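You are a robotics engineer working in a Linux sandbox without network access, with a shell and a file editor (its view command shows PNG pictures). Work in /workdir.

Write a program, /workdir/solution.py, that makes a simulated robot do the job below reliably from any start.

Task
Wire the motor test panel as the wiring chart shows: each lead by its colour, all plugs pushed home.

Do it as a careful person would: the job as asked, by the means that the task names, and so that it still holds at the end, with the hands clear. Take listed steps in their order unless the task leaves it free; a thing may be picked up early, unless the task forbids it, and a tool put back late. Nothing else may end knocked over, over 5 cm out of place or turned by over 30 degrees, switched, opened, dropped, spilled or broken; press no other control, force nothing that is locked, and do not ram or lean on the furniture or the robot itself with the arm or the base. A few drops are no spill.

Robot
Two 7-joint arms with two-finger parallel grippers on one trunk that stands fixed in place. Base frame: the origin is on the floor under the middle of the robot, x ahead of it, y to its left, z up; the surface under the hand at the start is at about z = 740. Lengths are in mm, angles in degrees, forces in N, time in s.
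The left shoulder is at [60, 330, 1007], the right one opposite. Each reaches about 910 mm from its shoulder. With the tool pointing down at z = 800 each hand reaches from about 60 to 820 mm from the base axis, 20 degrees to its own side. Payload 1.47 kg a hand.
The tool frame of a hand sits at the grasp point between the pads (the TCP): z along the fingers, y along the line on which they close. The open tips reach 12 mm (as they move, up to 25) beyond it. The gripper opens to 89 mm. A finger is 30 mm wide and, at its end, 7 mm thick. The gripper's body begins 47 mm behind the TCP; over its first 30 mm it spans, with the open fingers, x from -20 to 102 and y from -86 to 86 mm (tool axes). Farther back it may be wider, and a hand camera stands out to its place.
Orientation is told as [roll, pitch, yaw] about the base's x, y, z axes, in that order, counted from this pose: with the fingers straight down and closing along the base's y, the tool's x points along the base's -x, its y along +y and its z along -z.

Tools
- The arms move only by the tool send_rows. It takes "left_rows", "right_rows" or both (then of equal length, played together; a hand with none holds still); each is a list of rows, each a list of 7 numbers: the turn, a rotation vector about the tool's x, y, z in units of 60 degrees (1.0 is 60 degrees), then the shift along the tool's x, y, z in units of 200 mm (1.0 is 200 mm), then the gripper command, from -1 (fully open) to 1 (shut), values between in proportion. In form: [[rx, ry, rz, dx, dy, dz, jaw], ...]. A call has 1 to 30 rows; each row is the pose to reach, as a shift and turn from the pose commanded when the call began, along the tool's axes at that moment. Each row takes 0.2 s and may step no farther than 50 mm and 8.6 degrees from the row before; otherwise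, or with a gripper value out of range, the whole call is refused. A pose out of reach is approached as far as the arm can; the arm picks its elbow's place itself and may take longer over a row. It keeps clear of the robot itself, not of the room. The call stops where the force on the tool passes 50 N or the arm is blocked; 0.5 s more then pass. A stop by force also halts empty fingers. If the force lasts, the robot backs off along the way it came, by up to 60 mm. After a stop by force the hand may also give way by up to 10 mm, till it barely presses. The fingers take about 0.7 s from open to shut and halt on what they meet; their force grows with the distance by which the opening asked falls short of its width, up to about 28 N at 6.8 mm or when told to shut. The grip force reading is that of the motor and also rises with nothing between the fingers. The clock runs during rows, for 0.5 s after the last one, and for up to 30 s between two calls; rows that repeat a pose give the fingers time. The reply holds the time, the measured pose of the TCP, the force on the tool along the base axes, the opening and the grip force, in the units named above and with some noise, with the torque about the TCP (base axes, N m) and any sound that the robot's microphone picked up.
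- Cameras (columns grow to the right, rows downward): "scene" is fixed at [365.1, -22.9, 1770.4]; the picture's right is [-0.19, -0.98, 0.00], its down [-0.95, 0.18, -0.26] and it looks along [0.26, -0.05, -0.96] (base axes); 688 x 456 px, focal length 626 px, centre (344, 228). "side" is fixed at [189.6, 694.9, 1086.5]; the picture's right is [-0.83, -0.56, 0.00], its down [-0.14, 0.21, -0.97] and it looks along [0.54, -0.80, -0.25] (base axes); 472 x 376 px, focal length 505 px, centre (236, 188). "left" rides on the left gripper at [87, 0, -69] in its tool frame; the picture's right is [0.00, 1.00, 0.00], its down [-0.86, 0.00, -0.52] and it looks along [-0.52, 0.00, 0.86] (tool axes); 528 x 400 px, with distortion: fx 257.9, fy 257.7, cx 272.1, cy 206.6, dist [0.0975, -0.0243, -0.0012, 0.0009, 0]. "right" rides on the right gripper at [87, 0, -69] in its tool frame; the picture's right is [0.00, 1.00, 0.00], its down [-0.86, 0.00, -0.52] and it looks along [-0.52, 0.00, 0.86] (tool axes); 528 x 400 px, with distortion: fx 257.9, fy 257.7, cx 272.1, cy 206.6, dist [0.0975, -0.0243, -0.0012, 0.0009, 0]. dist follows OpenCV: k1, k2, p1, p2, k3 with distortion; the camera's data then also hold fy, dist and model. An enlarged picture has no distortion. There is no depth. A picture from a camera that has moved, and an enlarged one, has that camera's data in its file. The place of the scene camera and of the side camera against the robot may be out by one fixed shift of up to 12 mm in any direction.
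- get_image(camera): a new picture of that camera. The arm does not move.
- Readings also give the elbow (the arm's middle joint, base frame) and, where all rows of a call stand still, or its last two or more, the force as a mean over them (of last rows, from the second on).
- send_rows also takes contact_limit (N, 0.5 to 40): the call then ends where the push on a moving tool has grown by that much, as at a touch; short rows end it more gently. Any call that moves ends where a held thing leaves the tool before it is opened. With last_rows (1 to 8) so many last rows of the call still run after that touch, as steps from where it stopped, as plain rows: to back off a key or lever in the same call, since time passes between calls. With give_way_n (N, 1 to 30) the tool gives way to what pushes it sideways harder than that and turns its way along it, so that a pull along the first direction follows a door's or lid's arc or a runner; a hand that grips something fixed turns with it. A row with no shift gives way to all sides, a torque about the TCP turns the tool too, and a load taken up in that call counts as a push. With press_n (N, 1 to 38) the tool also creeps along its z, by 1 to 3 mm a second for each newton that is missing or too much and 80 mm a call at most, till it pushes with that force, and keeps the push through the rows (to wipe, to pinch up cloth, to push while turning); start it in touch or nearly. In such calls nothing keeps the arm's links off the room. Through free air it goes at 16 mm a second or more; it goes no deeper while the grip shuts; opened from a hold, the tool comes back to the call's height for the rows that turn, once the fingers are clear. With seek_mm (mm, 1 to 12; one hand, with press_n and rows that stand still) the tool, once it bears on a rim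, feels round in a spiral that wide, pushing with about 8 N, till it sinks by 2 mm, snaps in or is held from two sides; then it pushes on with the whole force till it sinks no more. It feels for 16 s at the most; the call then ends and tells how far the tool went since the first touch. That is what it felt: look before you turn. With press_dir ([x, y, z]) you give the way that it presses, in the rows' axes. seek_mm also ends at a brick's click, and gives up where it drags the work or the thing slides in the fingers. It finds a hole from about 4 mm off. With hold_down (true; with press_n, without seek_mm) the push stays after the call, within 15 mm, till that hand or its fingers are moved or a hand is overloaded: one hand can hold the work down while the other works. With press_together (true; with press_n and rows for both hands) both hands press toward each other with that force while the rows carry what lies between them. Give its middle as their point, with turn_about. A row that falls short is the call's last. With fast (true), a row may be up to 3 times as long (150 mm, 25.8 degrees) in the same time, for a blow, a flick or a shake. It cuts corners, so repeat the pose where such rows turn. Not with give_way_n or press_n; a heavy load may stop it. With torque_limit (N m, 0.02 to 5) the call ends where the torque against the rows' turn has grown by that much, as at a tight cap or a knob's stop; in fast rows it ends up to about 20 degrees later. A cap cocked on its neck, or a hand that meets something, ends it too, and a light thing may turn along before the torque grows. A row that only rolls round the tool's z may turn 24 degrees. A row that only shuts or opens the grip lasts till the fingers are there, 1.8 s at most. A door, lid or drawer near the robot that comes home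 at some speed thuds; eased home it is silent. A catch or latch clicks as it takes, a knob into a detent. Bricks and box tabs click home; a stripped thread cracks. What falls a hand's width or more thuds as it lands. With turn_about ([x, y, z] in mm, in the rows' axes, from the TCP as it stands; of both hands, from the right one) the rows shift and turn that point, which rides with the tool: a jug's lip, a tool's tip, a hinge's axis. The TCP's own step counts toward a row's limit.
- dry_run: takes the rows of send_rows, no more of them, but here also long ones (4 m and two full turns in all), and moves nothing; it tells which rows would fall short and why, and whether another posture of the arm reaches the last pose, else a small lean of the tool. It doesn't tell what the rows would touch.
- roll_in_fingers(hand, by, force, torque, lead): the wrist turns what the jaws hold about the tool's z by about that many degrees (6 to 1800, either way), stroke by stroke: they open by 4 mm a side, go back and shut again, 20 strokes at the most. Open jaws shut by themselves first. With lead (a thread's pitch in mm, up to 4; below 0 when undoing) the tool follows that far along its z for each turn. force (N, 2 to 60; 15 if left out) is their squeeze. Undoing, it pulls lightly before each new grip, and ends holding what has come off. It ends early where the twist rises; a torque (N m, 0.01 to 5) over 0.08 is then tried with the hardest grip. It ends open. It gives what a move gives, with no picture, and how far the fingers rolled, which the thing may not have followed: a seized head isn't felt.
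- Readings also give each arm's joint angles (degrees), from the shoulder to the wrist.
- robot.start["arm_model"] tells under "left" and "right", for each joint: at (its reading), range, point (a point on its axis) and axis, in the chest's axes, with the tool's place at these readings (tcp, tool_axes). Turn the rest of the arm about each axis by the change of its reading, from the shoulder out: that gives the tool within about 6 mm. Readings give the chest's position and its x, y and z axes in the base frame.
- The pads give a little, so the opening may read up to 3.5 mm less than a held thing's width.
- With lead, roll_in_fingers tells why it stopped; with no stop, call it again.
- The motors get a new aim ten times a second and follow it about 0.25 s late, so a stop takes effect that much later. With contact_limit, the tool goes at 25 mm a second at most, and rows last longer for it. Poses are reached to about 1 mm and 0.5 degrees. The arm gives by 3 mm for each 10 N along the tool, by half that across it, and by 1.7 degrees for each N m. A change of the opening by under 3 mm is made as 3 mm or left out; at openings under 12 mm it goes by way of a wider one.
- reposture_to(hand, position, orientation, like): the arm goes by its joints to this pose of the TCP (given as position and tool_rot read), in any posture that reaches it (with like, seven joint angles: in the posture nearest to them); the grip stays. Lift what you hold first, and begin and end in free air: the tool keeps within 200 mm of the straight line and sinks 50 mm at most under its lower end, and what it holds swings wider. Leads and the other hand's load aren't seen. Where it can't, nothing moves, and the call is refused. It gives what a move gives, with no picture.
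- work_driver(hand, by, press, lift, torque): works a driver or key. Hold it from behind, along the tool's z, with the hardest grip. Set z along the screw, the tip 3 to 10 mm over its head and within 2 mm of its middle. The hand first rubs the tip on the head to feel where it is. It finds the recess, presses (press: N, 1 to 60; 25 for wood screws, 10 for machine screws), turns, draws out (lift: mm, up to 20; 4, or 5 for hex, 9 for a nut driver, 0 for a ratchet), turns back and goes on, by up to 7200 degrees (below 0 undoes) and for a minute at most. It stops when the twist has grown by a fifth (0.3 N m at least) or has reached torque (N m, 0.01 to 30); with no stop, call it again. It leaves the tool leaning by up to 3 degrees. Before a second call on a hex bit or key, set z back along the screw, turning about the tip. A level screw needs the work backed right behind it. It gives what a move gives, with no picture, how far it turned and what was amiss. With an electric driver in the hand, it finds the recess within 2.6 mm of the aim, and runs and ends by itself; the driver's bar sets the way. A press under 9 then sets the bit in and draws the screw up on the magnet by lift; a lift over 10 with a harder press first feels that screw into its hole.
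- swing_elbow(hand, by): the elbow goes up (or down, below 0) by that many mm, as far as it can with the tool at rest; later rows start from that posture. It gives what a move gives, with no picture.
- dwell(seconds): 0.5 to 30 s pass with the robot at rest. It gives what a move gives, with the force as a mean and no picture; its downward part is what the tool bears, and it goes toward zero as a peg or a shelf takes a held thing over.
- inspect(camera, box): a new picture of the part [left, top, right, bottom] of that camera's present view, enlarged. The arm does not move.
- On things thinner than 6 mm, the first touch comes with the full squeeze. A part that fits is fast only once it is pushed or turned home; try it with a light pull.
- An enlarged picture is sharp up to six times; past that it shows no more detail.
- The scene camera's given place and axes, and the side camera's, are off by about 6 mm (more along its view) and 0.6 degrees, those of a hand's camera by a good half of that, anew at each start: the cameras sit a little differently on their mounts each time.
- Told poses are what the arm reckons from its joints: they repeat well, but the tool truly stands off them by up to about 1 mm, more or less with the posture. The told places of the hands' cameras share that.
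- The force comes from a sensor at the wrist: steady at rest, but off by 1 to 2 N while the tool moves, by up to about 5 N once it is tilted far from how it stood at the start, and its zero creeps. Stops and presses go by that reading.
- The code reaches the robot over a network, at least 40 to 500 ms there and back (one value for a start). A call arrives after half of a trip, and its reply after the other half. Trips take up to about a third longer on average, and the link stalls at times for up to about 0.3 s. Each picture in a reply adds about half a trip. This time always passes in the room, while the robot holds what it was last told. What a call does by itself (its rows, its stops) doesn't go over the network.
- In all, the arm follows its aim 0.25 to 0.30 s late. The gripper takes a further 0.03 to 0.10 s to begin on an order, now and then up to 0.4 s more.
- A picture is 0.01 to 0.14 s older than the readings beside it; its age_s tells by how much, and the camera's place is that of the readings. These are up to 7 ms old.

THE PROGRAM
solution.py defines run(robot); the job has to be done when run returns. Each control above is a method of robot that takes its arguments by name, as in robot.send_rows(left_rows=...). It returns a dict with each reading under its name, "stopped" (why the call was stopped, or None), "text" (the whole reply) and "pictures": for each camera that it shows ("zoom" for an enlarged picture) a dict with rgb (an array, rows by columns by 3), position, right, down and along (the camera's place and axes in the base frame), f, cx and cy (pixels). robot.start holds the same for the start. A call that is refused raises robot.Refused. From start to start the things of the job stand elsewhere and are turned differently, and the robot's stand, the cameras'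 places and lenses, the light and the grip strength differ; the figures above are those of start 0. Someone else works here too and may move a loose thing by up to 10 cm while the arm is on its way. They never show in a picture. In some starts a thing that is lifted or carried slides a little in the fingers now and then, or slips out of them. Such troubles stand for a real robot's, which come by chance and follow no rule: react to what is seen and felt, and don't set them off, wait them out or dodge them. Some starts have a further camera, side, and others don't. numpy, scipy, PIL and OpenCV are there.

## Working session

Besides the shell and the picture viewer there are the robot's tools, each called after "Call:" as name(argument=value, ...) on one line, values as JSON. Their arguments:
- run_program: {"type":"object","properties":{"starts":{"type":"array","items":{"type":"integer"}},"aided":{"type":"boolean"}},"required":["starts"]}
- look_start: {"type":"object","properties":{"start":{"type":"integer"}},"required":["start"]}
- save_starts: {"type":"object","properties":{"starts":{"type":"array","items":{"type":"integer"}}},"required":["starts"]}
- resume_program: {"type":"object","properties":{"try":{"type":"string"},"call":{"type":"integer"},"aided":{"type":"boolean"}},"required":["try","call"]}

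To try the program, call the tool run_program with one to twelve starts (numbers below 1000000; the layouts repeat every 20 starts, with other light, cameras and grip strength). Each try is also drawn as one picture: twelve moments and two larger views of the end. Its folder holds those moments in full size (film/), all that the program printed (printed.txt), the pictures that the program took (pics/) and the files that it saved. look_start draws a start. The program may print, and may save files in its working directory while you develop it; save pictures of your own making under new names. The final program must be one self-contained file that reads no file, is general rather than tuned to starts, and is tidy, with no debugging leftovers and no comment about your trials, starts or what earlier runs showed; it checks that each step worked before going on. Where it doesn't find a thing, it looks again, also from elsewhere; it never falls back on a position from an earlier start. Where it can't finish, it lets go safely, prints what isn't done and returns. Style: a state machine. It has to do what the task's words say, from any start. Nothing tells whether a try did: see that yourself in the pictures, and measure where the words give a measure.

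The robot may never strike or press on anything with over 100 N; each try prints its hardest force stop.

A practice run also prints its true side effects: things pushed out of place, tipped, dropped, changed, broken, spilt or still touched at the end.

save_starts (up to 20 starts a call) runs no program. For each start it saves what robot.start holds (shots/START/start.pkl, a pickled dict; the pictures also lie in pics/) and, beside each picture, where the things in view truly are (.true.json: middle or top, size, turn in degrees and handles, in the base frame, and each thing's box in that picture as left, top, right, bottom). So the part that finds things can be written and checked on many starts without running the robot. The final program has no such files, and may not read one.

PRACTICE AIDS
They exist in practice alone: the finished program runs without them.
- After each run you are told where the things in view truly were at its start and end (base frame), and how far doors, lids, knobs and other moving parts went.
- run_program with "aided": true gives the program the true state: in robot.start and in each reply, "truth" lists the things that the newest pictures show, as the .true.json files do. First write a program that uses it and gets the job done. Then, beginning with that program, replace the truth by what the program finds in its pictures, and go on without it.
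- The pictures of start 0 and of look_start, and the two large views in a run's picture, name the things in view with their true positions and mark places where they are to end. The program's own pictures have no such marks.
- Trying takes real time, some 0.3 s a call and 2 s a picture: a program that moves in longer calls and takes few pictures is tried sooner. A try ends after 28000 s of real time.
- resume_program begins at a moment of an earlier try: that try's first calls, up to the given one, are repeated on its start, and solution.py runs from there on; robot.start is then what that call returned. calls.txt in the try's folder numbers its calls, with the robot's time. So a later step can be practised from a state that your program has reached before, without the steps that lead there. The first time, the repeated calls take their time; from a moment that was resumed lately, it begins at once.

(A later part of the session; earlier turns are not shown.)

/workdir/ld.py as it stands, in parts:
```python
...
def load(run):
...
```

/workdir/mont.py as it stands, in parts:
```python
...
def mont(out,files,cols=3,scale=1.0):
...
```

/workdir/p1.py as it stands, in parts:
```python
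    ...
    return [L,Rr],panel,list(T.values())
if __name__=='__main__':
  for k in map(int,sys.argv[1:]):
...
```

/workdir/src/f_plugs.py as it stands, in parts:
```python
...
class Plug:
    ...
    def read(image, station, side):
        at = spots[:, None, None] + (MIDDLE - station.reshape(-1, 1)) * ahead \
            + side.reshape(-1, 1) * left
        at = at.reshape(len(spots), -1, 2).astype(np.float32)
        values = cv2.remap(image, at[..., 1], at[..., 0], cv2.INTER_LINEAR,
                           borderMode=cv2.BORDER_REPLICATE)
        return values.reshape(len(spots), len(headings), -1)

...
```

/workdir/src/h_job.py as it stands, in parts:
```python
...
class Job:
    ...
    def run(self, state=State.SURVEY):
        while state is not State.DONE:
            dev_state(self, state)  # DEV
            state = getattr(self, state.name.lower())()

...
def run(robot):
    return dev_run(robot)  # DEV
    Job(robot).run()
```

Call:
run_program(starts=[0,1,2,7,9,12], aided=true)

```text
start 0: the program ran to its end; ended at 1702 s after 1214 calls; force stops 0; side effects: none; picture: runs/016_start0/film.png
truly, at the start (base frame, mm): red lead middle [609.0, -195.0, 750.0]; red plug middle [498.0, -177.0, 746.0], turned -90.0 degrees; red plug middle [498.0, -220.0, 746.0], turned -90.0 degrees; yellow lead middle [553.0, 120.0, 743.0]; yellow plug middle [474.0, 112.0, 746.0], turned -114.0 degrees; yellow plug middle [456.0, 73.0, 746.0], turned -114.0 degrees; blue lead middle [785.0, -288.0, 743.0]; blue plug middle [684.0, -234.0, 746.0], turned -107.0 degrees; blue plug middle [671.0, -275.0, 746.0], turned -107.0 degrees; green lead middle [710.0, -423.0, 743.0]; green plug middle [601.0, -389.0, 746.0], turned -96.0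 degrees; green plug middle [596.0, -432.0, 746.0], turned -96.0 degrees; black lead middle [738.0, 336.0, 743.0]; black plug middle [630.0, 299.0, 746.0], turned -60.0 degrees; black plug middle [651.0, 262.0, 746.0], turned -60.0 degrees
truly, at the end (base frame, mm): red lead middle [605.0, -198.0, 749.0]; red plug middle [492.0, -182.0, 746.0], turned -93.0 degrees; red plug middle [498.0, -218.0, 746.0], turned -92.0 degrees; yellow lead middle [541.0, -20.0, 776.0]; yellow plug middle [590.0, -101.0, 796.0], turned -68.0 degrees; yellow plug middle [484.0, 131.0, 746.0], turned 160.0 degrees; blue lead middle [647.0, -331.0, 743.0]; blue plug middle [677.0, -228.0, 747.0], turned -147.0 degrees; blue plug middle [534.0, -243.0, 746.0], turned -136.0 degrees; green lead middle [641.0, -61.0, 820.0]; green plug middle [690.0, -145.0, 796.0], turned -6.0 degrees; green plug middle [590.0, 41.0, 796.0], turned 69.0 degrees; black lead middle [551.0, 100.0, 775.0]; black plug middle [590.0, -1.0, 796.0], turned -6.0 degrees; black plug middle [538.0, 272.0, 746.0], turned -175.0 degrees; melted brown coupler middle [572.0, 480.0, 747.0], turned -90.0 degrees
4 p-1 err [-1.5  1.8  1.7] tilt 90
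-- 1652s #1168 PLAN blue [1971]
   plan right Grasp(angle=35, station=29.5, flipped=False, gap=26.0, cost=0.0) cost 5.5 (3.3) [ 534.6 -243.3  747.7] 134 -> None METER IN (array([ 399.2, -209.1,  746.4]), -160)
-- 1652s #1168 TAKE blue [1972]
   refit 0.41 moved [ 1.6 -1.  -0.2] flat True at [ 534.2 -242.2  747.5] h134 p0 err [0.2 0.8 1.5] tilt 90
-- 1660s #1173 FIND blue [1976]
   spot 0.88 fit 0.83 at [ 675.  -225.9  747.2] h124 p2 err [-2.   2.1  0.2] tilt 92
   spot 0.70 fit 0.82 at [ 532.4 -241.1  747.4] h134 p-0 err [-1.6  1.9  1.4] tilt 90
-- 1664s #1181 PLAN blue [1982]
   plan right Grasp(angle=35, station=29.5, flipped=False, gap=26.0, cost=0.0) cost 5.5 (3.3) [ 534.5 -243.3  747.4] 134 -> None METER IN (array([ 399.2, -209.1,  746.4]), -160)
-- 1664s #1181 TAKE blue [1982]
   refit 0.41 moved [ 2.6 -1.4  0.7] flat True at [ 535.  -242.6  748.1] h134 p0 err [1.  0.4 2.1] tilt 90
-- 1672s #1186 FIND blue [1987]
   spot 0.89 fit 0.83 at [ 674.8 -226.2  747.5] h124 p2 err [-2.2  1.8  0.5] tilt 92
   spot 0.81 fit 0.82 at [ 532.4 -241.4  747.5] h134 p-1 err [-1.6  1.6  1.5] tilt 90
-- 1676s #1194 PLAN blue [1993]
   plan right Grasp(angle=35, station=29.5, flipped=False, gap=26.0, cost=0.0) cost 5.7 (3.5) [ 534.5 -243.5  747.5] 134 -> None METER IN (array([ 399.2, -209.1,  746.4]), -160)
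-- 1676s #1194 TAKE blue [1995]
   refit 0.41 moved [ 2.2 -1.4  0.8] flat True at [ 534.6 -242.8  748.4] h134 p-0 err [0.6 0.2 2.4] tilt 90
-- 1685s #1199 FIND blue [1999]
   spot 0.88 fit 0.83 at [ 674.9 -226.   747.4] h124 p2 err [-2.1  2.   0.4] tilt 92
   spot 0.73 fit 0.82 at [ 532.4 -241.1  747.5] h134 p-0 err [-1.6  1.9  1.5] tilt 90
-- 1688s #1207 PLAN blue [2005]
   plan right Grasp(angle=35, station=29.5, flipped=False, gap=26.0, cost=0.0) cost 5.5 (3.2) [ 534.5 -243.3  747.5] 134 -> None METER IN (array([ 399.2, -209.1,  746.4]), -160)
-- 1688s #1207 TAKE blue [2006]
   refit 0.41 moved [ 1.9 -1.4 -0. ] flat True at [ 534.4 -242.5  747.5] h134 p0 err [0.4 0.5 1.5] tilt 90
-- 1697s #1212 FIND blue [2010]
-- 1697s #1212 CHOOSE blue [2010]
-- 1697s #1212 CHECK blue [2010]
-- 1697s #1212 FINISH blue [2010]
Not done: the red lead is not plugged into SUPPLY OUT.
Not done: the red lead is not plugged into FUSE IN.
Not done: the black lead is not plugged into SUPPLY IN.
Not done: the blue lead is not plugged into METER IN.
Not done: the blue lead is not plugged into LAMP OUT.
Not done: the yellow lead is not plugged into LAMP IN.

start 1: the program ran to its end; ended at 1670 s after 1165 calls; force stops 0; side effects: none; picture: runs/016_start1/film.png
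truly, at the start (base frame, mm): red lead middle [462.0, -313.0, 743.0]; red plug middle [368.0, -245.0, 746.0], turned -114.0 degrees; red plug middle [353.0, -286.0, 746.0], turned -115.0 degrees; yellow lead middle [462.0, 75.0, 747.0]; yellow plug middle [398.0, 59.0, 746.0], turned -118.0 degrees; yellow plug middle [378.0, 21.0, 746.0], turned -118.0 degrees; blue lead middle [667.0, -254.0, 743.0]; blue plug middle [552.0, -257.0, 746.0], turned -78.0 degrees; blue plug middle [562.0, -299.0, 746.0], turned -77.0 degrees; green lead middle [539.0, -320.0, 744.0]; green plug middle [428.0, -345.0, 746.0], turned -65.0 degrees; green plug middle [447.0, -391.0, 746.0], turned -58.0 degrees; black lead middle [528.0, 115.0, 743.0]; black plug middle [429.0, 172.0, 746.0], turned -109.0 degrees; black plug middle [415.0, 131.0, 746.0], turned -109.0 degrees; red scrap tray middle [562.0, 405.0, 755.0], turned -90.0 degrees
truly, at the end (base frame, mm): red lead middle [462.0, -314.0, 743.0]; red plug middle [369.0, -245.0, 746.0], turned -116.0 degrees; red plug middle [353.0, -286.0, 746.0], turned -115.0 degrees; yellow lead middle [556.0, -37.0, 821.0]; yellow plug middle [590.0, 35.0, 796.0], turned -131.0 degrees; yellow plug middle [490.0, -151.0, 796.0], turned 138.0 degrees; blue lead middle [600.0, -91.0, 826.0]; blue plug middle [590.0, -7.0, 796.0], turned -125.0 degrees; blue plug middle [590.0, -153.0, 796.0], turned 10.0 degrees; green lead middle [541.0, -326.0, 745.0]; green plug middle [428.0, -346.0, 746.0], turned -73.0 degrees; green plug middle [446.0, -390.0, 746.0], turned -59.0 degrees; black lead middle [548.0, -14.0, 817.0]; black plug middle [490.0, -51.0, 796.0], turned -50.0 degrees; black plug middle [590.0, -59.0, 796.0], turned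 83.0 degrees; melted brown coupler middle [472.0, 430.0, 747.0], turned -90.0 degrees
tilt 87
   spot 0.89 fit 0.86 at [ 428.  -347.1  746.2] h-164 p-2 err [ 0.  -1.1  0.2] tilt 90
-- 1610s #1117 PLAN green [2119]
   plan right Grasp(angle=35, station=29.5, flipped=False, gap=26.0, cost=0.0) cost 3.7 (2.1) [ 448.7 -389.4  746.4] -150 -> None METER OUT (array([ 352. , -394.7,  745.2]), -140)
-- 1610s #1117 TAKE green [2120]
   refit 0.43 moved [-0.2  0.9  1.9] flat False at [ 445.9 -390.   748. ] h-150 p-5 err [-0.1 -0.   2. ] tilt 87
-- 1619s #1122 FIND green [2126]
   spot 0.90 fit 0.86 at [ 446.2 -390.9  746. ] h-150 p-3 err [ 0.2 -0.9 -0. ] tilt 87
   spot 0.90 fit 0.86 at [ 428.3 -347.2  746.4] h-164 p-2 err [ 0.3 -1.2  0.4] tilt 90
-- 1624s #1130 PLAN green [2133]
   plan right Grasp(angle=35, station=29.5, flipped=False, gap=26.0, cost=0.0) cost 3.9 (1.4) [ 448.8 -389.4  746.2] -150 -> None MOTOR IN (array([ 290.5, -246.9,  745.2]), -130)
-- 1624s #1130 TAKE green [2134]
   refit 0.43 moved [-0.6  0.7  1.9] flat False at [ 445.6 -390.2  747.8] h-150 p-5 err [-0.4 -0.2  1.8] tilt 87
-- 1636s #1136 FIND green [2142]
   spot 0.90 fit 0.86 at [ 427.7 -347.4  746.4] h-164 p-2 err [-0.3 -1.4  0.4] tilt 90
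   spot 0.86 fit 0.86 at [ 445.6 -391.1  746. ] h-150 p-3 err [-0.4 -1.1  0. ] tilt 87
-- 1640s #1144 PLAN green [2147]
   plan right Grasp(angle=35, station=29.5, flipped=False, gap=26.0, cost=0.0) cost 3.1 (2.3) [ 430.6 -346.5  746.5] -164 -> None METER OUT (array([ 352. , -394.7,  745.2]), -140)
-- 1640s #1144 TAKE green [2149]
   refit 0.43 moved [0.4 1.2 1.8] flat False at [ 428.2 -346.2  748.1] h-164 p-2 err [ 0.2 -0.2  2.1] tilt 90
-- 1652s #1150 FIND green [2155]
   spot 0.89 fit 0.86 at [ 446.  -391.   746.3] h-150 p-3 err [-0.  -1.   0.3] tilt 87
   spot 0.89 fit 0.86 at [ 427.9 -347.2  746.2] h-164 p-2 err [-0.1 -1.2  0.2] tilt 90
-- 1656s #1158 PLAN green [2160]
   plan right Grasp(angle=35, station=29.5, flipped=False, gap=26.0, cost=0.0) cost 3.7 (2.1) [ 448.6 -389.5  746.5] -150 -> None METER OUT (array([ 352. , -394.7,  745.2]), -140)
-- 1656s #1158 TAKE green [2162]
   refit 0.43 moved [0.1 0.8 2. ] flat False at [ 446.1 -390.2  748.2] h-150 p-5 err [ 0.1 -0.2  2.2] tilt 87
-- 1665s #1163 FIND green [2167]
-- 1665s #1163 CHOOSE green [2167]
-- 1665s #1163 CHECK green [2167]
-- 1665s #1163 FINISH green [2167]
Not done: the red lead is not plugged into SUPPLY OUT.
Not done: the red lead is not plugged into FUSE IN.
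Not done: the green lead is not plugged into METER OUT.
Not done: the green lead is not plugged into MOTOR IN.

start 2: the program ran to its end; ended at 2488 s after 1476 calls; force stops 1, the hardest at 50 N; side effects: none; picture: runs/016_start2/film.png
truly, at the start (base frame, mm): red lead middle [560.0, -197.0, 743.0]; red plug middle [445.0, -201.0, 746.0], turned -77.0 degrees; red plug middle [455.0, -243.0, 746.0], turned -77.0 degrees; yellow lead middle [634.0, 257.0, 743.0]; yellow plug middle [522.0, 283.0, 746.0], turned -93.0 degrees; yellow plug middle [521.0, 240.0, 746.0], turned -93.0 degrees; blue lead middle [489.0, -98.0, 743.0]; blue plug middle [373.0, -85.0, 746.0], turned -67.0 degrees; blue plug middle [389.0, -125.0, 746.0], turned -67.0 degrees; green lead middle [684.0, -273.0, 743.0]; green plug middle [580.0, -320.0, 746.0], turned -55.0 degrees; green plug middle [605.0, -355.0, 746.0], turned -55.0 degrees; black lead middle [556.0, 340.0, 743.0]; black plug middle [476.0, 422.0, 746.0], turned -125.0 degrees; black plug middle [451.0, 387.0, 746.0], turned -125.0 degrees
truly, at the end (base frame, mm): red lead middle [559.0, -197.0, 743.0]; red plug middle [445.0, -201.0, 746.0], turned -77.0 degrees; red plug middle [454.0, -241.0, 746.0], turned -78.0 degrees; yellow lead middle [424.0, 198.0, 750.0]; yellow plug middle [309.0, 220.0, 746.0], turned -102.0 degrees; yellow plug middle [334.0, 247.0, 746.0], turned -126.0 degrees; blue lead middle [547.0, -77.0, 772.0]; blue plug middle [406.0, -81.0, 747.0], turned 34.0 degrees; blue plug middle [590.0, -3.0, 796.0], turned -80.0 degrees; green lead middle [547.0, 16.0, 799.0]; green plug middle [490.0, 124.0, 788.0], turned 98.0 degrees; green plug middle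 [590.0, -45.0, 796.0], turned -41.0 degrees; black lead middle [481.0, 62.0, 787.0]; black plug middle [590.0, 91.0, 796.0], turned -159.0 degrees; black plug middle [334.0, 148.0, 746.0], turned -124.0 degrees; melted brown coupler middle [472.0, 580.0, 747.0], turned -90.0 degrees
 [333.5 247.3 746.4] h144 p-1 err [-0.5  0.3  0.4] tilt 90
-- 2419s #1429 PLAN yellow [2904]
   plan left Grasp(angle=35, station=29.5, flipped=False, gap=26.0, cost=0.0) cost 3.6 (1.0) [335.9 245.5 746.4] 144 -> None LAMP IN (array([321.6, 341. , 745.3]), 150)
-- 2419s #1429 TAKE yellow [2905]
   refit 0.41 moved [0.4 0.5 1.8] flat False at [333.9 247.8 748.2] h144 p-1 err [-0.1  0.8  2.2] tilt 90
-- 2432s #1434 FIND yellow [2911]
   spot 0.77 fit 0.85 at [308.9 220.2 746.2] h167 p-1 err [-0.1  0.2  0.2] tilt 89
   spot 0.75 fit 0.81 at [333.5 247.6 746.2] h144 p-1 err [-0.5  0.6  0.2] tilt 90
-- 2436s #1442 PLAN yellow [2918]
   plan left Grasp(angle=35, station=29.5, flipped=False, gap=26.0, cost=0.0) cost 3.6 (1.0) [335.9 245.8 746.3] 144 -> None LAMP IN (array([321.6, 341. , 745.3]), 150)
-- 2436s #1442 TAKE yellow [2919]
   refit 0.41 moved [ 0.3 -0.2  1.9] flat False at [333.8 247.4 748.1] h144 p-1 err [-0.2  0.4  2.1] tilt 90
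-- 2449s #1447 FIND yellow [2924]
   spot 0.77 fit 0.85 at [308.8 220.  746. ] h167 p-1 err [-0.2 -0.  -0. ] tilt 89
   spot 0.74 fit 0.81 at [333.5 247.4 746.4] h144 p-1 err [-0.5  0.4  0.4] tilt 90
-- 2454s #1455 PLAN yellow [2932]
   plan left Grasp(angle=35, station=29.5, flipped=False, gap=26.0, cost=0.0) cost 3.7 (1.0) [335.9 245.6 746.4] 144 -> None LAMP IN (array([321.6, 341. , 745.3]), 150)
-- 2454s #1455 TAKE yellow [2933]
   refit 0.41 moved [0.2 0.2 1.7] flat False at [333.7 247.5 748.1] h144 p-1 err [-0.3  0.5  2.1] tilt 90
-- 2466s #1460 FIND yellow [2939]
   spot 0.79 fit 0.81 at [333.6 247.4 746.4] h144 p-1 err [-0.4  0.4  0.4] tilt 90
   spot 0.78 fit 0.85 at [309.  220.1 746.2] h167 p-1 err [0.  0.1 0.2] tilt 89
-- 2471s #1468 PLAN yellow [2947]
   plan left Grasp(angle=35, station=29.5, flipped=False, gap=26.0, cost=0.0) cost 3.5 (0.9) [336.  245.7 746.5] 144 -> None LAMP IN (array([321.6, 341. , 745.3]), 150)
-- 2471s #1468 TAKE yellow [2948]
   refit 0.42 moved [0.2 0.3 1.9] flat False at [333.8 247.7 748.3] h144 p-1 err [-0.2  0.7  2.3] tilt 90
-- 2484s #1473 FIND yellow [2954]
-- 2484s #1473 CHOOSE yellow [2954]
-- 2484s #1473 CHECK yellow [2954]
-- 2484s #1473 FINISH yellow [2954]
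Not done: the red lead is not plugged into SUPPLY OUT.
Not done: the red lead is not plugged into FUSE IN.
Not done: the black lead is not plugged into MOTOR OUT.
Not done: the blue lead is not plugged into LAMP OUT.
Not done: the yellow lead is not plugged into LAMP IN.
Not done: the yellow lead is not plugged into FUSE OUT.

start 7: the program ran to its end; ended at 2250 s after 1593 calls; force stops 1, the hardest at 70 N; side effects: none; picture: runs/016_start7/film.png
truly, at the start (base frame, mm): red lead middle [605.0, -280.0, 743.0]; red plug middle [511.0, -214.0, 746.0], turned -114.0 degrees; red plug middle [493.0, -254.0, 746.0], turned -114.0 degrees; yellow lead middle [702.0, 309.0, 743.0]; yellow plug middle [590.0, 286.0, 746.0], turned -67.0 degrees; yellow plug middle [606.0, 246.0, 746.0], turned -67.0 degrees; blue lead middle [548.0, -66.0, 743.0]; blue plug middle [471.0, -1.0, 746.0], turned -71.0 degrees; blue plug middle [484.0, -42.0, 746.0], turned -71.0 degrees; green lead middle [708.0, -310.0, 743.0]; green plug middle [597.0, -280.0, 746.0], turned -94.0 degrees; green plug middle [594.0, -322.0, 746.0], turned -95.0 degrees; black lead middle [607.0, 428.0, 743.0]; black plug middle [497.0, 396.0, 746.0], turned -63.0 degrees; black plug middle [517.0, 358.0, 746.0], turned -63.0 degrees; melted brown coupler middle [572.0, 580.0, 747.0], turned -90.0 degrees
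truly, at the end (base frame, mm): red lead middle [575.0, -58.0, 774.0]; red plug middle [590.0, 41.0, 796.0], turned -113.0 degrees; red plug middle [435.0, -144.0, 746.0], turned -56.0 degrees; yellow lead middle [642.0, 109.0, 836.0]; yellow plug middle [690.0, 185.0, 796.0], turned -66.0 degrees; yellow plug middle [590.0, -1.0, 796.0], turned 154.0 degrees; blue lead middle [597.0, -58.0, 779.0]; blue plug middle [690.0, -3.0, 796.0], turned -110.0 degrees; blue plug middle [539.0, -12.0, 746.0], turned 142.0 degrees; green lead middle [633.0, -218.0, 743.0]; green plug middle [512.0, -256.0, 746.0], turned -61.0 degrees; green plug middle [589.0, -328.0, 746.0], turned -42.0 degrees; black lead middle [590.0, 132.0, 781.0]; black plug middle [690.0, 91.0, 796.0], turned -5.0 degrees; black plug middle [421.0, 94.0, 746.0], turned 91.0 degrees
 512.3 -255.6  747.1] h-151 p-1 err [0.3 0.4 1.1] tilt 90
-- 2184s #1539 PLAN green [2692]
   plan right Grasp(angle=35, station=29.5, flipped=False, gap=26.0, cost=0.0) cost 5.5 (2.3) [ 514.9 -254.2  747.1] -151 -> None METER OUT (array([ 421.9, -201.3,  745.9]), -150)
-- 2184s #1539 TAKE green [2694]
   refit 0.42 moved [-0.2 -0.3  0.9] flat True at [ 512.1 -256.   748. ] h-151 p-0 err [0.1 0.  2. ] tilt 90
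-- 2200s #1546 FIND green [2702]
   spot 0.90 fit 0.83 at [ 589.9 -326.6  746.9] h-132 p-1 err [0.9 1.4 0.9] tilt 90
   spot 0.90 fit 0.84 at [ 512.5 -255.5  747. ] h-151 p-1 err [0.5 0.5 1. ] tilt 90
-- 2205s #1554 PLAN green [2708]
   plan right Grasp(angle=35, station=29.5, flipped=False, gap=26.0, cost=0.0) cost 4.8 (2.1) [ 515.1 -254.   747. ] -151 -> None METER OUT (array([ 453.1, -245.5,  745.9]), -140)
-- 2205s #1554 TAKE green [2710]
   refit 0.42 moved [-0.3 -0.3  1. ] flat True at [ 512.2 -255.8  748.1] h-151 p-1 err [0.2 0.2 2.1] tilt 90
-- 2213s #1559 FIND green [2714]
   spot 0.90 fit 0.84 at [ 512.3 -255.5  746.9] h-151 p-1 err [0.3 0.5 0.9] tilt 90
   spot 0.90 fit 0.84 at [ 589.6 -326.6  747.4] h-132 p-1 err [0.6 1.4 1.4] tilt 90
-- 2216s #1567 PLAN green [2719]
   plan right Grasp(angle=35, station=29.5, flipped=False, gap=26.0, cost=0.0) cost 4.2 (1.8) [ 515.  -254.1  746.9] -151 -> None METER OUT (array([ 453.1, -245.5,  745.9]), -140)
-- 2216s #1567 TAKE green [2721]
   refit 0.42 moved [-0.4 -0.6  0.8] flat True at [ 512.  -256.1  747.7] h-151 p-1 err [-0.  -0.1  1.7] tilt 90
-- 2230s #1574 FIND green [2728]
   spot 0.90 fit 0.83 at [ 589.3 -326.7  747.1] h-131 p-1 err [0.3 1.3 1.1] tilt 90
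   spot 0.90 fit 0.84 at [ 511.9 -255.6  747. ] h-151 p-1 err [-0.1  0.4  1. ] tilt 90
-- 2233s #1582 PLAN green [2734]
   plan right Grasp(angle=35, station=29.5, flipped=False, gap=26.0, cost=0.0) cost 4.9 (2.3) [ 514.6 -254.1  747. ] -151 -> None METER OUT (array([ 421.9, -201.3,  745.9]), -150)
-- 2233s #1582 TAKE green [2736]
   refit 0.42 moved [ 0.1 -0.2  1.1] flat True at [ 512.  -255.8  748.1] h-151 p-1 err [0.  0.2 2.1] tilt 90
-- 2247s #1589 FIND green [2743]
-- 2247s #1589 CHOOSE green [2743]
-- 2247s #1589 CHECK green [2743]
-- 2247s #1589 FINISH green [2743]
Not done: the red lead is not plugged into SUPPLY OUT.
Not done: the black lead is not plugged into MOTOR OUT.
Not done: the blue lead is not plugged into LAMP OUT.
Not done: the green lead is not plugged into METER OUT.
Not done: the green lead is not plugged into MOTOR IN.

start 9: the program ran to its end; ended at 2178 s after 1375 calls; force stops 0; side effects: none; picture: runs/016_start9/film.png
truly, at the start (base frame, mm): red lead middle [540.0, -189.0, 743.0]; red plug middle [442.0, -141.0, 746.0], turned -105.0 degrees; red plug middle [430.0, -182.0, 746.0], turned -105.0 degrees; yellow lead middle [515.0, 195.0, 743.0]; yellow plug middle [404.0, 214.0, 746.0], turned -93.0 degrees; yellow plug middle [402.0, 172.0, 746.0], turned -93.0 degrees; blue lead middle [722.0, -236.0, 743.0]; blue plug middle [624.0, -176.0, 746.0], turned -111.0 degrees; blue plug middle [609.0, -216.0, 746.0], turned -111.0 degrees; green lead middle [694.0, -350.0, 743.0]; green plug middle [581.0, -329.0, 746.0], turned -90.0 degrees; green plug middle [581.0, -372.0, 746.0], turned -90.0 degrees; black lead middle [601.0, 199.0, 743.0]; black plug middle [499.0, 241.0, 746.0], turned -109.0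 degrees; black plug middle [485.0, 200.0, 746.0], turned -109.0 degrees; melted brown coupler middle [522.0, 530.0, 747.0], turned -90.0 degrees
truly, at the end (base frame, mm): red lead middle [517.0, -180.0, 743.0]; red plug middle [407.0, -140.0, 746.0], turned -104.0 degrees; red plug middle [417.0, -174.0, 746.0], turned -105.0 degrees; yellow lead middle [637.0, 18.0, 831.0]; yellow plug middle [640.0, 135.0, 796.0], turned -83.0 degrees; yellow plug middle [540.0, -51.0, 796.0], turned -68.0 degrees; blue lead middle [645.0, -156.0, 772.0]; blue plug middle [640.0, -53.0, 796.0], turned -83.0 degrees; blue plug middle [530.0, -287.0, 746.0], turned -49.0 degrees; green lead middle [585.0, -5.0, 827.0]; green plug middle [640.0, -95.0, 796.0], turned 24.0 degrees; green plug middle [540.0, 91.0, 796.0], turned 109.0 degrees; black lead middle [556.0, 147.0, 778.0]; black plug middle [540.0, 49.0, 796.0], turned 115.0 degrees; black plug middle [456.0, 287.0, 746.0], turned 32.0 degrees; melted brown coupler middle [522.0, 530.0, 747.0], turned -90.0 degrees
416.9 -174.2  746.6] h165 p-0 err [-0.1 -0.2  0.6] tilt 90
   spot 0.69 fit 0.82 at [ 407.5 -140.4  746.7] h165 p-2 err [ 0.5 -0.4  0.7] tilt 90
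-- 2119s #1328 PLAN red [2509]
   plan right Grasp(angle=35, station=29.5, flipped=False, gap=26.0, cost=0.0) cost 4.7 (2.7) [ 410.4 -141.2  746.8] 165 -> None SUPPLY OUT (array([334.6,  53.4, 745.6]), 170)
-- 2119s #1328 TAKE red [2511]
   refit 0.42 moved [ 0.3 -0.3  2.2] flat False at [ 407.8 -140.7  748.9] h166 p-2 err [ 0.8 -0.7  2.9] tilt 90
-- 2130s #1333 FIND red [2515]
   spot 0.72 fit 0.83 at [ 407.6 -140.4  746.9] h165 p-2 err [ 0.6 -0.4  0.9] tilt 90
   spot 0.71 fit 0.82 at [ 417.1 -174.2  746.8] h165 p-1 err [ 0.1 -0.2  0.8] tilt 90
-- 2134s #1341 PLAN red [2521]
   plan right Grasp(angle=35, station=29.5, flipped=False, gap=26.0, cost=0.0) cost 4.5 (2.6) [ 410.5 -141.2  747. ] 165 -> None SUPPLY OUT (array([334.6,  53.4, 745.6]), 170)
-- 2134s #1341 TAKE red [2522]
   refit 0.43 moved [ 0.  -0.2  1.8] flat False at [ 407.7 -140.6  748.7] h165 p-1 err [ 0.7 -0.6  2.7] tilt 90
-- 2143s #1346 FIND red [2526]
   spot 0.72 fit 0.82 at [ 417.2 -174.3  746.8] h165 p-0 err [ 0.2 -0.3  0.8] tilt 90
   spot 0.70 fit 0.82 at [ 407.7 -140.5  746.7] h165 p-2 err [ 0.7 -0.5  0.7] tilt 90
-- 2147s #1354 PLAN red [2532]
   plan right Grasp(angle=35, station=29.5, flipped=False, gap=26.0, cost=0.0) cost 4.7 (2.7) [ 410.6 -141.2  746.8] 165 -> None SUPPLY OUT (array([334.6,  53.4, 745.6]), 170)
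-- 2147s #1354 TAKE red [2534]
   refit 0.42 moved [-0.3 -0.3  1.8] flat False at [ 407.5 -140.8  748.5] h165 p-2 err [ 0.5 -0.8  2.5] tilt 90
-- 2158s #1359 FIND red [2540]
   spot 0.71 fit 0.82 at [ 417.  -174.3  746.6] h165 p-0 err [-0.  -0.3  0.6] tilt 90
   spot 0.71 fit 0.83 at [ 407.6 -140.5  746.9] h165 p-2 err [ 0.6 -0.5  0.9] tilt 90
-- 2163s #1367 PLAN red [2546]
   plan right Grasp(angle=35, station=29.5, flipped=False, gap=26.0, cost=0.0) cost 4.7 (2.7) [ 410.5 -141.3  747. ] 165 -> None SUPPLY OUT (array([334.6,  53.4, 745.6]), 170)
-- 2163s #1367 TAKE red [2548]
   refit 0.42 moved [-0.  -0.2  1.7] flat False at [ 407.6 -140.7  748.6] h165 p-2 err [ 0.6 -0.7  2.6] tilt 90
-- 2174s #1372 FIND red [2553]
-- 2174s #1372 CHOOSE red [2553]
-- 2174s #1372 CHECK red [2553]
-- 2174s #1372 FINISH red [2553]
Not done: the red lead is not plugged into SUPPLY OUT.
Not done: the red lead is not plugged into FUSE IN.
Not done: the black lead is not plugged into SUPPLY IN.
Not done: the blue lead is not plugged into LAMP OUT.

start 12: the program ran to its end; ended at 2607 s after 1857 calls; force stops 0; side effects: none; picture: runs/016_start12/film.png
truly, at the start (base frame, mm): red lead middle [463.0, -257.0, 743.0]; red plug middle [357.0, -302.0, 746.0], turned -56.0 degrees; red plug middle [381.0, -337.0, 746.0], turned -56.0 degrees; yellow lead middle [697.0, 151.0, 743.0]; yellow plug middle [603.0, 179.0, 746.0], turned -121.0 degrees; yellow plug middle [581.0, 142.0, 746.0], turned -121.0 degrees; blue lead middle [486.0, -208.0, 744.0]; blue plug middle [397.0, -135.0, 746.0], turned -116.0 degrees; blue plug middle [378.0, -174.0, 746.0], turned -116.0 degrees; green lead middle [680.0, -391.0, 743.0]; green plug middle [569.0, -418.0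, 746.0], turned -65.0 degrees; green plug middle [587.0, -457.0, 746.0], turned -65.0 degrees; black lead middle [517.0, 161.0, 743.0]; black plug middle [444.0, 152.0, 746.0], turned -118.0 degrees; black plug middle [417.0, 123.0, 746.0], turned -127.0 degrees
truly, at the end (base frame, mm): red lead middle [553.0, -55.0, 808.0]; red plug middle [490.0, -59.0, 796.0], turned -127.0 degrees; red plug middle [590.0, -51.0, 796.0], turned 9.0 degrees; yellow lead middle [476.0, -4.0, 800.0]; yellow plug middle [343.0, 40.0, 746.0], turned -125.0 degrees; yellow plug middle [490.0, -101.0, 796.0], turned -53.0 degrees; blue lead middle [490.0, -201.0, 743.0]; blue plug middle [396.0, -136.0, 746.0], turned -117.0 degrees; blue plug middle [380.0, -176.0, 746.0], turned -107.0 degrees; green lead middle [534.0, -57.0, 828.0]; green plug middle [590.0, -145.0, 796.0], turned 24.0 degrees; green plug middle [490.0, 41.0, 796.0], turned 23.0 degrees; black lead middle [562.0, 34.0, 811.0]; black plug middle [590.0, -9.0, 796.0], turned -112.0 degrees; black plug middle [478.0, -26.0, 787.0], turned 111.0 degrees; melted brown coupler middle [472.0, 480.0, 747.0], turned -90.0 degrees
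1]
   refit 0.54 moved [1.6 0.6 3.4] flat False at [ 507.1 -290.3  749.4] h-121 p-3 err [ 1.1 -0.3  3.4] tilt 90
-- 2470s #1770 PLAN green [3025]
   plan right Grasp(angle=90, station=29.5, flipped=False, gap=26.0, cost=0.0) cost 17.4 (12.0) [ 508.6 -287.7  749.6] -121 -> (array([ 404.2, -300.3,  745.8]), -135, True) MOTOR IN None
-- 2470s #1770 TAKE green [3026]
   refit 0.85 moved [-0.1 -0.3 -4.2] flat True at [ 506.9 -290.6  745.3] h-120 p-0 err [ 0.9 -0.6 -0.7] tilt 90
   down: touched False short 0.4 off [0.4 0.2 0.4]
   gap 11.7
   hold 0.84 moved [-0.6 -1.1  0.1] free 0.83 [-2.8 -1.1  4.1] a87 at [ 508.3 -290.9  790.4] h-120 p-0 err [ 1.3  0.1 -0.6] tilt 90
-- 2487s #1781 LAY green [3039]
   laid: short -0.9
-- 2500s #1788 REGRASP green [3057]
   swung: free True 0.82 moved [0.8 1.1] at [ 401.5 -302.9  744.9] h-137 p0 err [-0.5 -0.9 -1.1] tilt 91
   down: touched True short -0.3 off [ 0.4 -0.5 -0.3]
   gap 11.7
   hold 0.85 moved [-0.7 -1.  -0.1] free 0.85 [-0.8 -1.  -0.9] a36 at [ 403.8 -302.7  790.1] h-135 p0 err [ 0.8 -0.7  0.1] tilt 90
-- 2512s #1797 CARRY green [3067]
   carry cost 14.4 to heading 90 top 925
   REFUSED reposture_to it found no way there; nothing moved
-- 2534s #1802 ENTER green [3108]
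   hold 0.72 moved [-0.1 -0.1 -0.2] free 0.80 [-1.1  0.1 -5.6] a43 at [489.4  40.5 838.2] h165 p-90 err [-1.6 -0.5 -0.8] tilt 4
   hole from 1: [ 0.6  0.5 -0.1]
   collar: touched True at -0.1 abs 784.7 F [-0.8 -0.4 -2.3]
   stir free True radii 11..11
   probe 0 0: at [-0.  -0.1  0. ] F [-0.1  0.   0.4]
   probe 0 0: at [-0.1 -0.2  0.1] F [-0.8 -0.   5.2]
   probe 0 0: at [-0.  -0.1  0. ] F [-1.2 -0.2  8.5]
   probe 2.6 0: at [ 0.1  2.9 -1.3] F [-0.6 -0.1  0.3]
   probe 2.6 0: at [-0.7  3.5 -3.6] F [-1.6  0.5  2.8]
   probe 2.6 0: at [-0.5  3.6 -4.5] F [-1.4  1.2  3.9]
   probe 2.6 0: at [-0.9  3.5 -5.5] F [-1.7  1.   6.8]
-- 2567s #1826 PUSH green [3162]
   push 11.6 F [-0.1 -1.4 15.6] 
-- 2575s #1832 SEAT green [3178]
   neck gap 5.7 at 7.0
   seat: pressed 0.0 F [ 0.3  0.5 31.4] eased 0.2 heard: snap gap 6.0
-- 2598s #1847 RELEASE green [3215]
   released free True at [489.6  41.3 795.7] h-180 p-90 err [-0.4  0.3 -0.3] tilt 1
-- 2602s #1852 CHOOSE green [3219]
-- 2602s #1852 CHECK green [3219]
-- 2602s #1852 FINISH green [3219]
Not done: the black lead is not plugged into MOTOR OUT.
Not done: the blue lead is not plugged into METER IN.
Not done: the blue lead is not plugged into LAMP OUT.
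Not done: the yellow lead is not plugged into LAMP IN.
```

```bash
cd /workdir && cat > sh.py <<'E'
import sys; from ld import *; from mont import mont
def show(run,ns,cols=4,scale=0.7):
    S={s['n']:s for s in load(run)}; ims=[]
    for n in ns:
        n=min(S,key=lambda k:(abs(k-n),k)); im=S[n]['rgb'][:,:,::-1].copy(); cv2.putText(im,f"{run[4:]} {n} {S[n]['tag']}",(5,18),0,0.6,(255,0,255),2); ims.append(im)
    return ims
if __name__=='__main__':
    ims=[]
    for a in sys.argv[3:]:
        r,ns=a.split(':'); ims+=show(r,[int(x) for x in ns.split(',')])
    mont('v/m.png',ims,int(sys.argv[1]),float(sys.argv[2]))
E
grep -n "TAKE\]" runs/016_start12/log.txt | tail -4 | cut -c1-80; grep "TAKE\]" runs/016_start9/log.txt | tail -2; python3 sh.py 4 0.6 016_start9:1370,1372 016_start12:1773,1775
```

```text
1772:1770 inspect {'camera': 'right', 'box': [230, 198, 402, 328]} [TAKE]
1775:1773 inspect {'camera': 'right', 'box': [192, 129, 366, 261]} [TAKE]
1777:1775 inspect {'camera': 'right', 'box': [148, 122, 314, 248]} [TAKE]
1783:1781 inspect {'camera': 'right', 'box': [195, 182, 366, 311]} [TAKE]
1370 inspect {'camera': 'right', 'box': [172, 206, 371, 356]} [TAKE]
1372 inspect {'camera': 'right', 'box': [221, 211, 409, 353]} [TAKE]
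```

View /workdir/v/m.png

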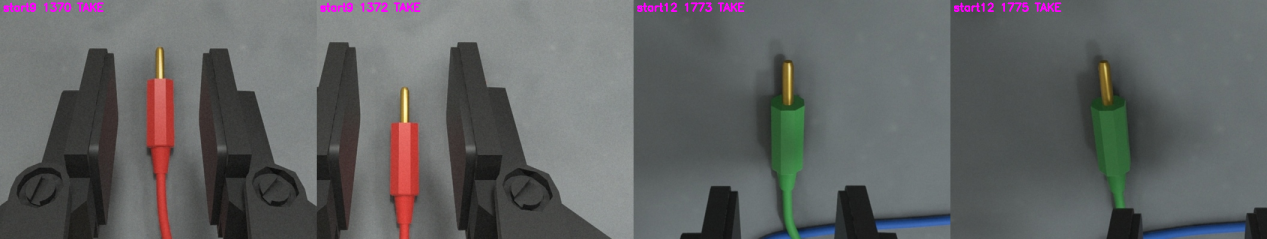

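```bash
cd /workdir && for s in 0 1 2 7 9 12; do echo "== $s"; grep -h "seat:\|released\|stopped\|lost\|REFUSED\|no route\|carry None\|swung\|laid" runs/016_start$s/printed.txt | sed 's/ heard: snap/S/g; s/ at \[.*err/ err/' | cut -c4-110; done
```

```text
== 0
laid: short -1.0
swung: free True 0.78 moved [ 0.  -0.4] err [ 0.9  0.9 -0.6] tilt 90
seat: pressed 0.2 F [-0.6  1.3 26.9] eased 0.4S gap 5.5
released free True err [-0.   0.3  0.1] tilt 1
laid: short 4.9
laid: short -1.6
swung: free True 0.80 moved [-7.5  3.9] err [-0.8 -0.3 -1.1] tilt 90
seat: pressed 1.2 F [-1.6 -1.1 29.3] eased 1.4S gap 6.0
released free True err [ 0.3 -0.3  0.2] tilt 1
laid: short -0.0
swung: free True 0.86 moved [-0.5  1.1] err [0.6 0.6 0.4] tilt 90
seat: pressed -0.9 F [-2.3 -1.4 29.3] eased -0.8S gap 6.8
released free True err [0.8 1.2 0.6] tilt 2
laid: short 2.2
swung: free True 0.82 moved [-14.4   7.5] err [-0.2  0.8  2.6] tilt 90
seat: pressed 0.5 F [-2.3 -1.4 31.4] eased 0.9S gap 6.0
released free True err [0.1 0.8 1. ] tilt 1
== 1
laid: short 0.8
swung: free True 0.77 moved [-9.3 -4.9] err [-0.3 -0.1 -0. ] tilt 90
seat: pressed 0.5 F [-1.  -1.5 26.5] eased 0.6S gap 7.0
released free True err [ 0.3 -0.3 -1.3] tilt 1
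laid: short 0.3
swung: free True 0.00 moved [2.7 7. ] err [ 1.8 -3.7 -0.6] tilt 90
laid: short 0.2
swung: free True 0.86 moved [-0.5 -0.4] err [-0.7 -0.6 -0.6] tilt 90
seat: pressed 0.6 F [-1.5  1.2 27.1] eased 0.9S gap 5.5
released free True err [-0.2 -0.3 -1.1] tilt 1
laid: short 1.1
swung: free True 0.79 moved [ -7.1 -10.2] err [-1.2 -0.6  0.3] tilt 90
seat: pressed 1.2 F [-1.9  0.6 26.2] eased 1.5S gap 5.9
released free True err [-0.2 -0.7 -1.2] tilt 1
seat: pressed 0.3 F [-0.9 -2.5 28.5] eased 1.1S gap 5.5
released free True err [ 0.4 -0.3 -0.3] tilt 1
laid: short 0.5
swung: free True 0.70 moved [-6.2  5.3] err [-0.1 -0.4 -0.4] tilt 90
seat: pressed 0.8 F [-2.2 -1.2 31.7] eased 1.2S gap 6.3
released free False err [-0.2 -0.5 -0.8] tilt 1
laid: short 0.5
swung: free True 0.84 moved [-14.   -0.9] err [-0.4 -0.9 -0.3] tilt 90
seat: pressed 0.7 F [ 0.   2.4 27.9] eased 0.9S gap 5.2
released free True err [ 0.1 -0.6 -1.1] tilt 1
== 2
laid: short -1.0
swung: free True 0.83 moved [ 1.5 -0.7] err [ 0.9  1.1 -2.7] tilt 85
seat: pressed 1.1 F [-2.   0.9 29.1] eased 4.5S gap 2.8
seat: pressed 0.7 F [-0.2 -1.9 29.9] eased 0.9S gap 5.6
released free True err [ 0.7  0.5 -2.5] tilt 1
laid: short 0.1
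swung: free True 0.00 moved [-7.2 -2.2] err [-11.3  15.8  -0.6] tilt 90
laid: short 0.5
swung: free True 0.31 moved [-12.6  -3.8] err [-7.4  4.8 -0.2] tilt 90
laid: short -0.1
swung: free True 0.84 moved [0.1 2.9] err [-0.9 -0.3 -0.8] tilt 90
travel stopped 17 None [0.2 0.3 0.5] [-26.2  -9.1  49.5]
laid: short 2.0
swung: free True 0.77 moved [-14.6  -1.1] err [-0.2  0.1  1.3] tilt 90
REFUSED reposture_to it found no way there; nothing moved
no route
REFUSED reposture_to it found no way there; nothing moved
no route
laid: short 0.5
swung: free True 0.31 moved [-11.1  -7. ] err [12.3 -4.3 -0.2] tilt 90
laid: short 0.1
swung: free True 0.86 moved [-0.  0.] err [-1.1  0.4 -0.6] tilt 89
seat: pressed 0.6 F [-2.4 -1.  31.2] eased 1.0S gap 6.9
released free True err [-0.8  0.2 -0.9] tilt 1
laid: short -1.6
swung: free True 0.86 moved [ 3.9 -0.4] err [-2.1 -0.6 -2.3] tilt 90
seat: pressed 6.8 F [-2.  -1.5 38.4] eased 16.3  gap 6.4
seat: pressed -0.9 F [ 0.2  0.3 29.3] eased 30.3Sheard: pop gap 7.1
released free True err [   6.6   33.3 -152.3] tilt 22
laid: short 1.1
swung: free True 0.00 moved [ 2.5 -5.5] err [-4.8  1.8  0.4] tilt 90
laid: short -0.6
swung: free True 0.73 moved [  1.7 -10.3] err [-1.7 -0.9 -1.3] tilt 90
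seat: pressed 0.2 F [ 1.2  0.2 29.5] eased 0.1S gap 6.0
released free True err [-0.2  0.7 -1.3] tilt 0
== 7
laid: short -0.3
swung: free True 0.75 moved [-4.4  3.5] err [-0.9  0.4 -0.4] tilt 90
seat: pressed 0.1 F [-1.5  0.2 31. ] eased 0.1S gap 7.2
released free True err [-1.   0.  -0.8] tilt 1
laid: short -0.2
swung: free True 0.80 moved [-0.1  0.5] err [-0.5 -0.3 -0.3] tilt 87
seat: pressed 0.6 F [-1.4  2.4 28.4] eased 0.9S gap 5.9
released free True err [-0.4 -0.5 -0.7] tilt 1
REFUSED reposture_to it found no way there; nothing moved
no route
laid: short 0.2
swung: free False 0.00 moved [-5.2 -1.6] err [-7.6  8.7  0.1] tilt 90
laid: short 0.5
swung: free True 0.00 moved [-3.5 -1.5] err [-16.6  11.2   0.4] tilt 90
laid: short 0.2
swung: free True 0.00 moved [-1.7 -1.3] err [5.1 2.1 0.1] tilt 90
laid: short 0.0
swung: free True 0.00 moved [-0.5 -0.2] err [-16.3  12.1  -0.1] tilt 90
laid: short 2.1
swung: free True 0.00 moved [-14.   -2.9] err [-1.2 -4.7  2. ] tilt 90
laid: short 0.2
swung: free True 0.81 moved [-6.8 -9.7] err [-0.5 -0.   0.1] tilt 90
REFUSED reposture_to it found no way there; nothing moved
seat: pressed 0.2 F [-0.3 -1.6 28.1] eased 0.1S gap 5.6
released free True err [-0.9  0.2 -0.9] tilt 1
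laid: short 0.8
swung: free True 0.78 moved [-19.2   6.6] err [-1.   0.1  0.7] tilt 90
carry None
laid: short -0.7
swung: free True 0.79 moved [-8.9  5.2] err [-1.2  0.7 -0.8] tilt 88
carry None
laid: short 0.9
swung: free True 0.00 moved [-15.1   1.7] err [-15.    8.7  -0.2] tilt 87
laid: short -0.4
swung: free True 0.80 moved [-3.4 -8.2] err [-0.4  0.1 -0.5] tilt 90
seat: pressed 1.1 F [-2.5  1.8 30.4] eased 1.5S gap 6.8
released free True err [-1.  -0.7 -0.4] tilt 1
laid: short 1.5
laid: short 1.3
swung: free True 0.00 moved [-4.1 -8. ] err [ 4.4 -8.7  1.1] tilt 91
laid: short 1.7
swung: free True 0.76 moved [-5.8 -7.5] err [-1.  -0.8  1.5] tilt 90
seat: pressed 0.7 F [-0.6  0.7 32.7] eased 1.2S gap 6.5
released free True err [-0.5 -0.2  0.2] tilt 0
REFUSED reposture_to it found no way there; nothing moved
no route
laid: short 1.2
swung: free True 0.00 moved [-0.7  1.6] err [6.3 1.5 1.1] tilt 90
no route
laid: short -0.3
swung: free True 0.01 moved [-7.5 -3.8] err [ 5.9 -4.  -0.4] tilt 90
laid: short -0.7
swung: free True 0.00 moved [-7.  -3.6] err [-0.6  1.3 -0.8] tilt 90
== 9
laid: short -0.5
swung: free True 0.76 moved [-3.4  0.9] err [-1.2  0.3 -0.9] tilt 90
seat: pressed 0.8 F [-2.6  1.3 31.8] eased 1.0S gap 6.5
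released free True err [-0.1 -0.2 -1. ] tilt 1
laid: short 0.5
swung: free True 0.00 moved [-10.4  -1.7] err [ -0.3 -11.9   0.1] tilt 91
laid: short 0.3
swung: free True 0.85 moved [-4.6 -0.3] err [ 0.2 -0.  -0.1] tilt 90
REFUSED reposture_to it found no way there; nothing moved
seat: pressed 0.0 F [-2.7 -0.7 33.4] eased 0.1S gap 7.2
released free True err [-0.1 -0.3 -0.2] tilt 1
REFUSED reposture_to it found no way there; nothing moved
no route
laid: short 0.2
swung: free True 0.86 moved [1.  0.3] err [-0.7  0.1 -0.2] tilt 90
seat: pressed -1.0 F [-2.3 -1.2 31.5] eased -0.8S gap 7.2
released free True err [ 0.5 -0.3  0.3] tilt 1
laid: short 0.3
swung: free True 0.84 moved [-1.1 -0.3] err [-0.6  0.5 -1.2] tilt 85
seat: pressed 0.0 F [-1.  -0.5 33.7] eased 0.1S gap 7.2
released free True err [ 0.2  0.1 -0. ] tilt 1
laid: short 1.1
swung: free True 0.84 moved [-2.2 -3.3] err [ 0.3 -0.5  0.7] tilt 90
seat: pressed -0.4 F [-0.5  1.7 30.4] eased -0.2S gap 5.5
released free True err [0.8 0.2 0.1] tilt 1
laid: short 10.6
laid: short 0.6
swung: free True 0.00 moved [-14.3   7.9] err [-10.5 -13.4   0.2] tilt 90
laid: short 1.6
swung: free True 0.00 moved [-0.3 -0.1] err [-22.1 -47.4   1.1] tilt 89
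laid: short 0.6
swung: free True 0.43 moved [-19.1   4.2] err [-3.4 -4.6  0.1] tilt 88
seat: pressed -0.3 F [-1.4 -0.3 33.5] eased -0.0S gap 6.8
released free True err [-0.3  0.1  0.6] tilt 1
== 12
laid: short 1.1
swung: free True 0.85 moved [-0.6 -1.5] err [ 0.5 -0.5  1. ] tilt 90
REFUSED reposture_to it found no way there; nothing moved
REFUSED reposture_to it found no way there; nothing moved
seat: pressed -0.4 F [-2.3 -1.6 33.3] eased -0.3S gap 7.2
released free True err [ 0.7  0.  -0.1] tilt 1
laid: short -0.7
swung: free True 0.82 moved [-15.3  -8.7] err [-0.2 -1.2 -0.9] tilt 88
seat: pressed 1.6 F [-2.4 -1.9 38.1] eased 2.8S gap 6.9
seat: pressed 0.7 F [-1.4 -1.7 33.3] eased 0.8S gap 6.3
released free True err [ 0.6 -0.7  0.2] tilt 1
laid: short 1.5
swung: free True 0.62 moved [-5.2  3.8] err [ 0.7 -0.8  1.3] tilt 90
seat: pressed 1.0 F [-0.1  1.  35.2] eased 1.0S gap 6.3
released free True err [-0.8 -0.2  1.6] tilt 1
laid: short -0.3
swung: free True 0.00 moved [-10.9  -2.4] err [-28.9  10.6  -0.5] tilt 90
laid: short 1.0
swung: free True 0.00 moved [-7.4  0.3] err [-4.   6.8 -1.2] tilt 82
laid: short -0.7
swung: free True 0.00 moved [-9.2 -4.4] err [-11.7  10.1  -2.9] tilt 76
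laid: short 0.6
swung: free True 0.60 moved [ -4.9 -13.1] err [-1.5 -0.4 -1.5] tilt 80
laid: short 0.9
swung: free True 0.78 moved [-7.   8.7] err [-1.7 -0.5  0.7] tilt 90
seat: pressed 0.5 F [-3.1 -1.5 26.9] eased 1.1S gap 6.3
released free True err [-0.5 -0.9 -0.3] tilt 0
laid: short 0.6
swung: free True 0.00 moved [-5.  -9.1] err [-10.    9.8   0.4] tilt 90
laid: short 0.5
swung: free True 0.00 moved [-16.   -0.9] err [-14.1   6.9   0.3] tilt 89
laid: short 0.5
swung: free True 0.00 moved [-15.2  -0.5] err [-15.   -0.7  -0.7] tilt 87
laid: short 1.3
swung: free True 0.00 moved [-13.6  -0.9] err [-13.1   7.    1.2] tilt 90
laid: short 0.1
swung: free True 0.00 moved [ 3.5 -0.3] err [-30.4  14.8  -0.1] tilt 88
laid: short 1.2
swung: free True 0.00 moved [-0.9  2.6] err [-6.2 -3.   1. ] tilt 90
laid: short 0.6
swung: free True 0.00 moved [-10.6  -1.5] err [-13.    6.9   0.4] tilt 90
laid: short -0.1
swung: free True 0.00 moved [-18.3  -0.6] err [-12.3  -0.4  -0.2] tilt 88
laid: short 0.3
swung: free True 0.00 moved [-9.3 -2.7] err [-13.3   7.4   0.1] tilt 90
laid: short -1.5
swung: free True 0.32 moved [-13.7 -10.1] err [10.  -6.7 -1.6] tilt 89
laid: short -0.7
swung: free True 0.00 moved [-20.9  -9.6] err [-14.9   5.9  -0.8] tilt 90
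laid: short 0.0
swung: free True 0.83 moved [-0.5 -1.2] err [ 0.6  0.4 -0.1] tilt 90
seat: pressed -0.1 F [-1.9  0.9 31.7] eased 0.4S gap 5.7
released free True err [ 1.   0.1 -0.4] tilt 1
laid: short -0.9
swung: free True 0.82 moved [0.8 1.1] err [-0.5 -0.9 -1.1] tilt 91
REFUSED reposture_to it found no way there; nothing moved
seat: pressed 0.0 F [ 0.3  0.5 31.4] eased 0.2S gap 6.0
released free True err [-0.4  0.3 -0.3] tilt 1
```

```bash
cd /workdir && cat > t1.py <<'E'
from sh import *
ims=[]
for r,k in (('016_start12',slice(0,20,2)),('016_start7',slice(2,12,2)),('016_start9',slice(0,10,2))):
    ns=[s['n'] for s in load(r) if s['tag']=='REGRASP']
    log=open(f'runs/{r}/log.txt').read().split('\n')
    S={s['n']:s for s in load(r)}
    ns=[n for n in ns if S[n]['read'][S[n]['cam']+'_finger_gap']>14][k]
    ims+=show(r,ns)
mont('v/m.png',ims,5,0.55)
E
python3 t1.py
```

```text
(no output)
```

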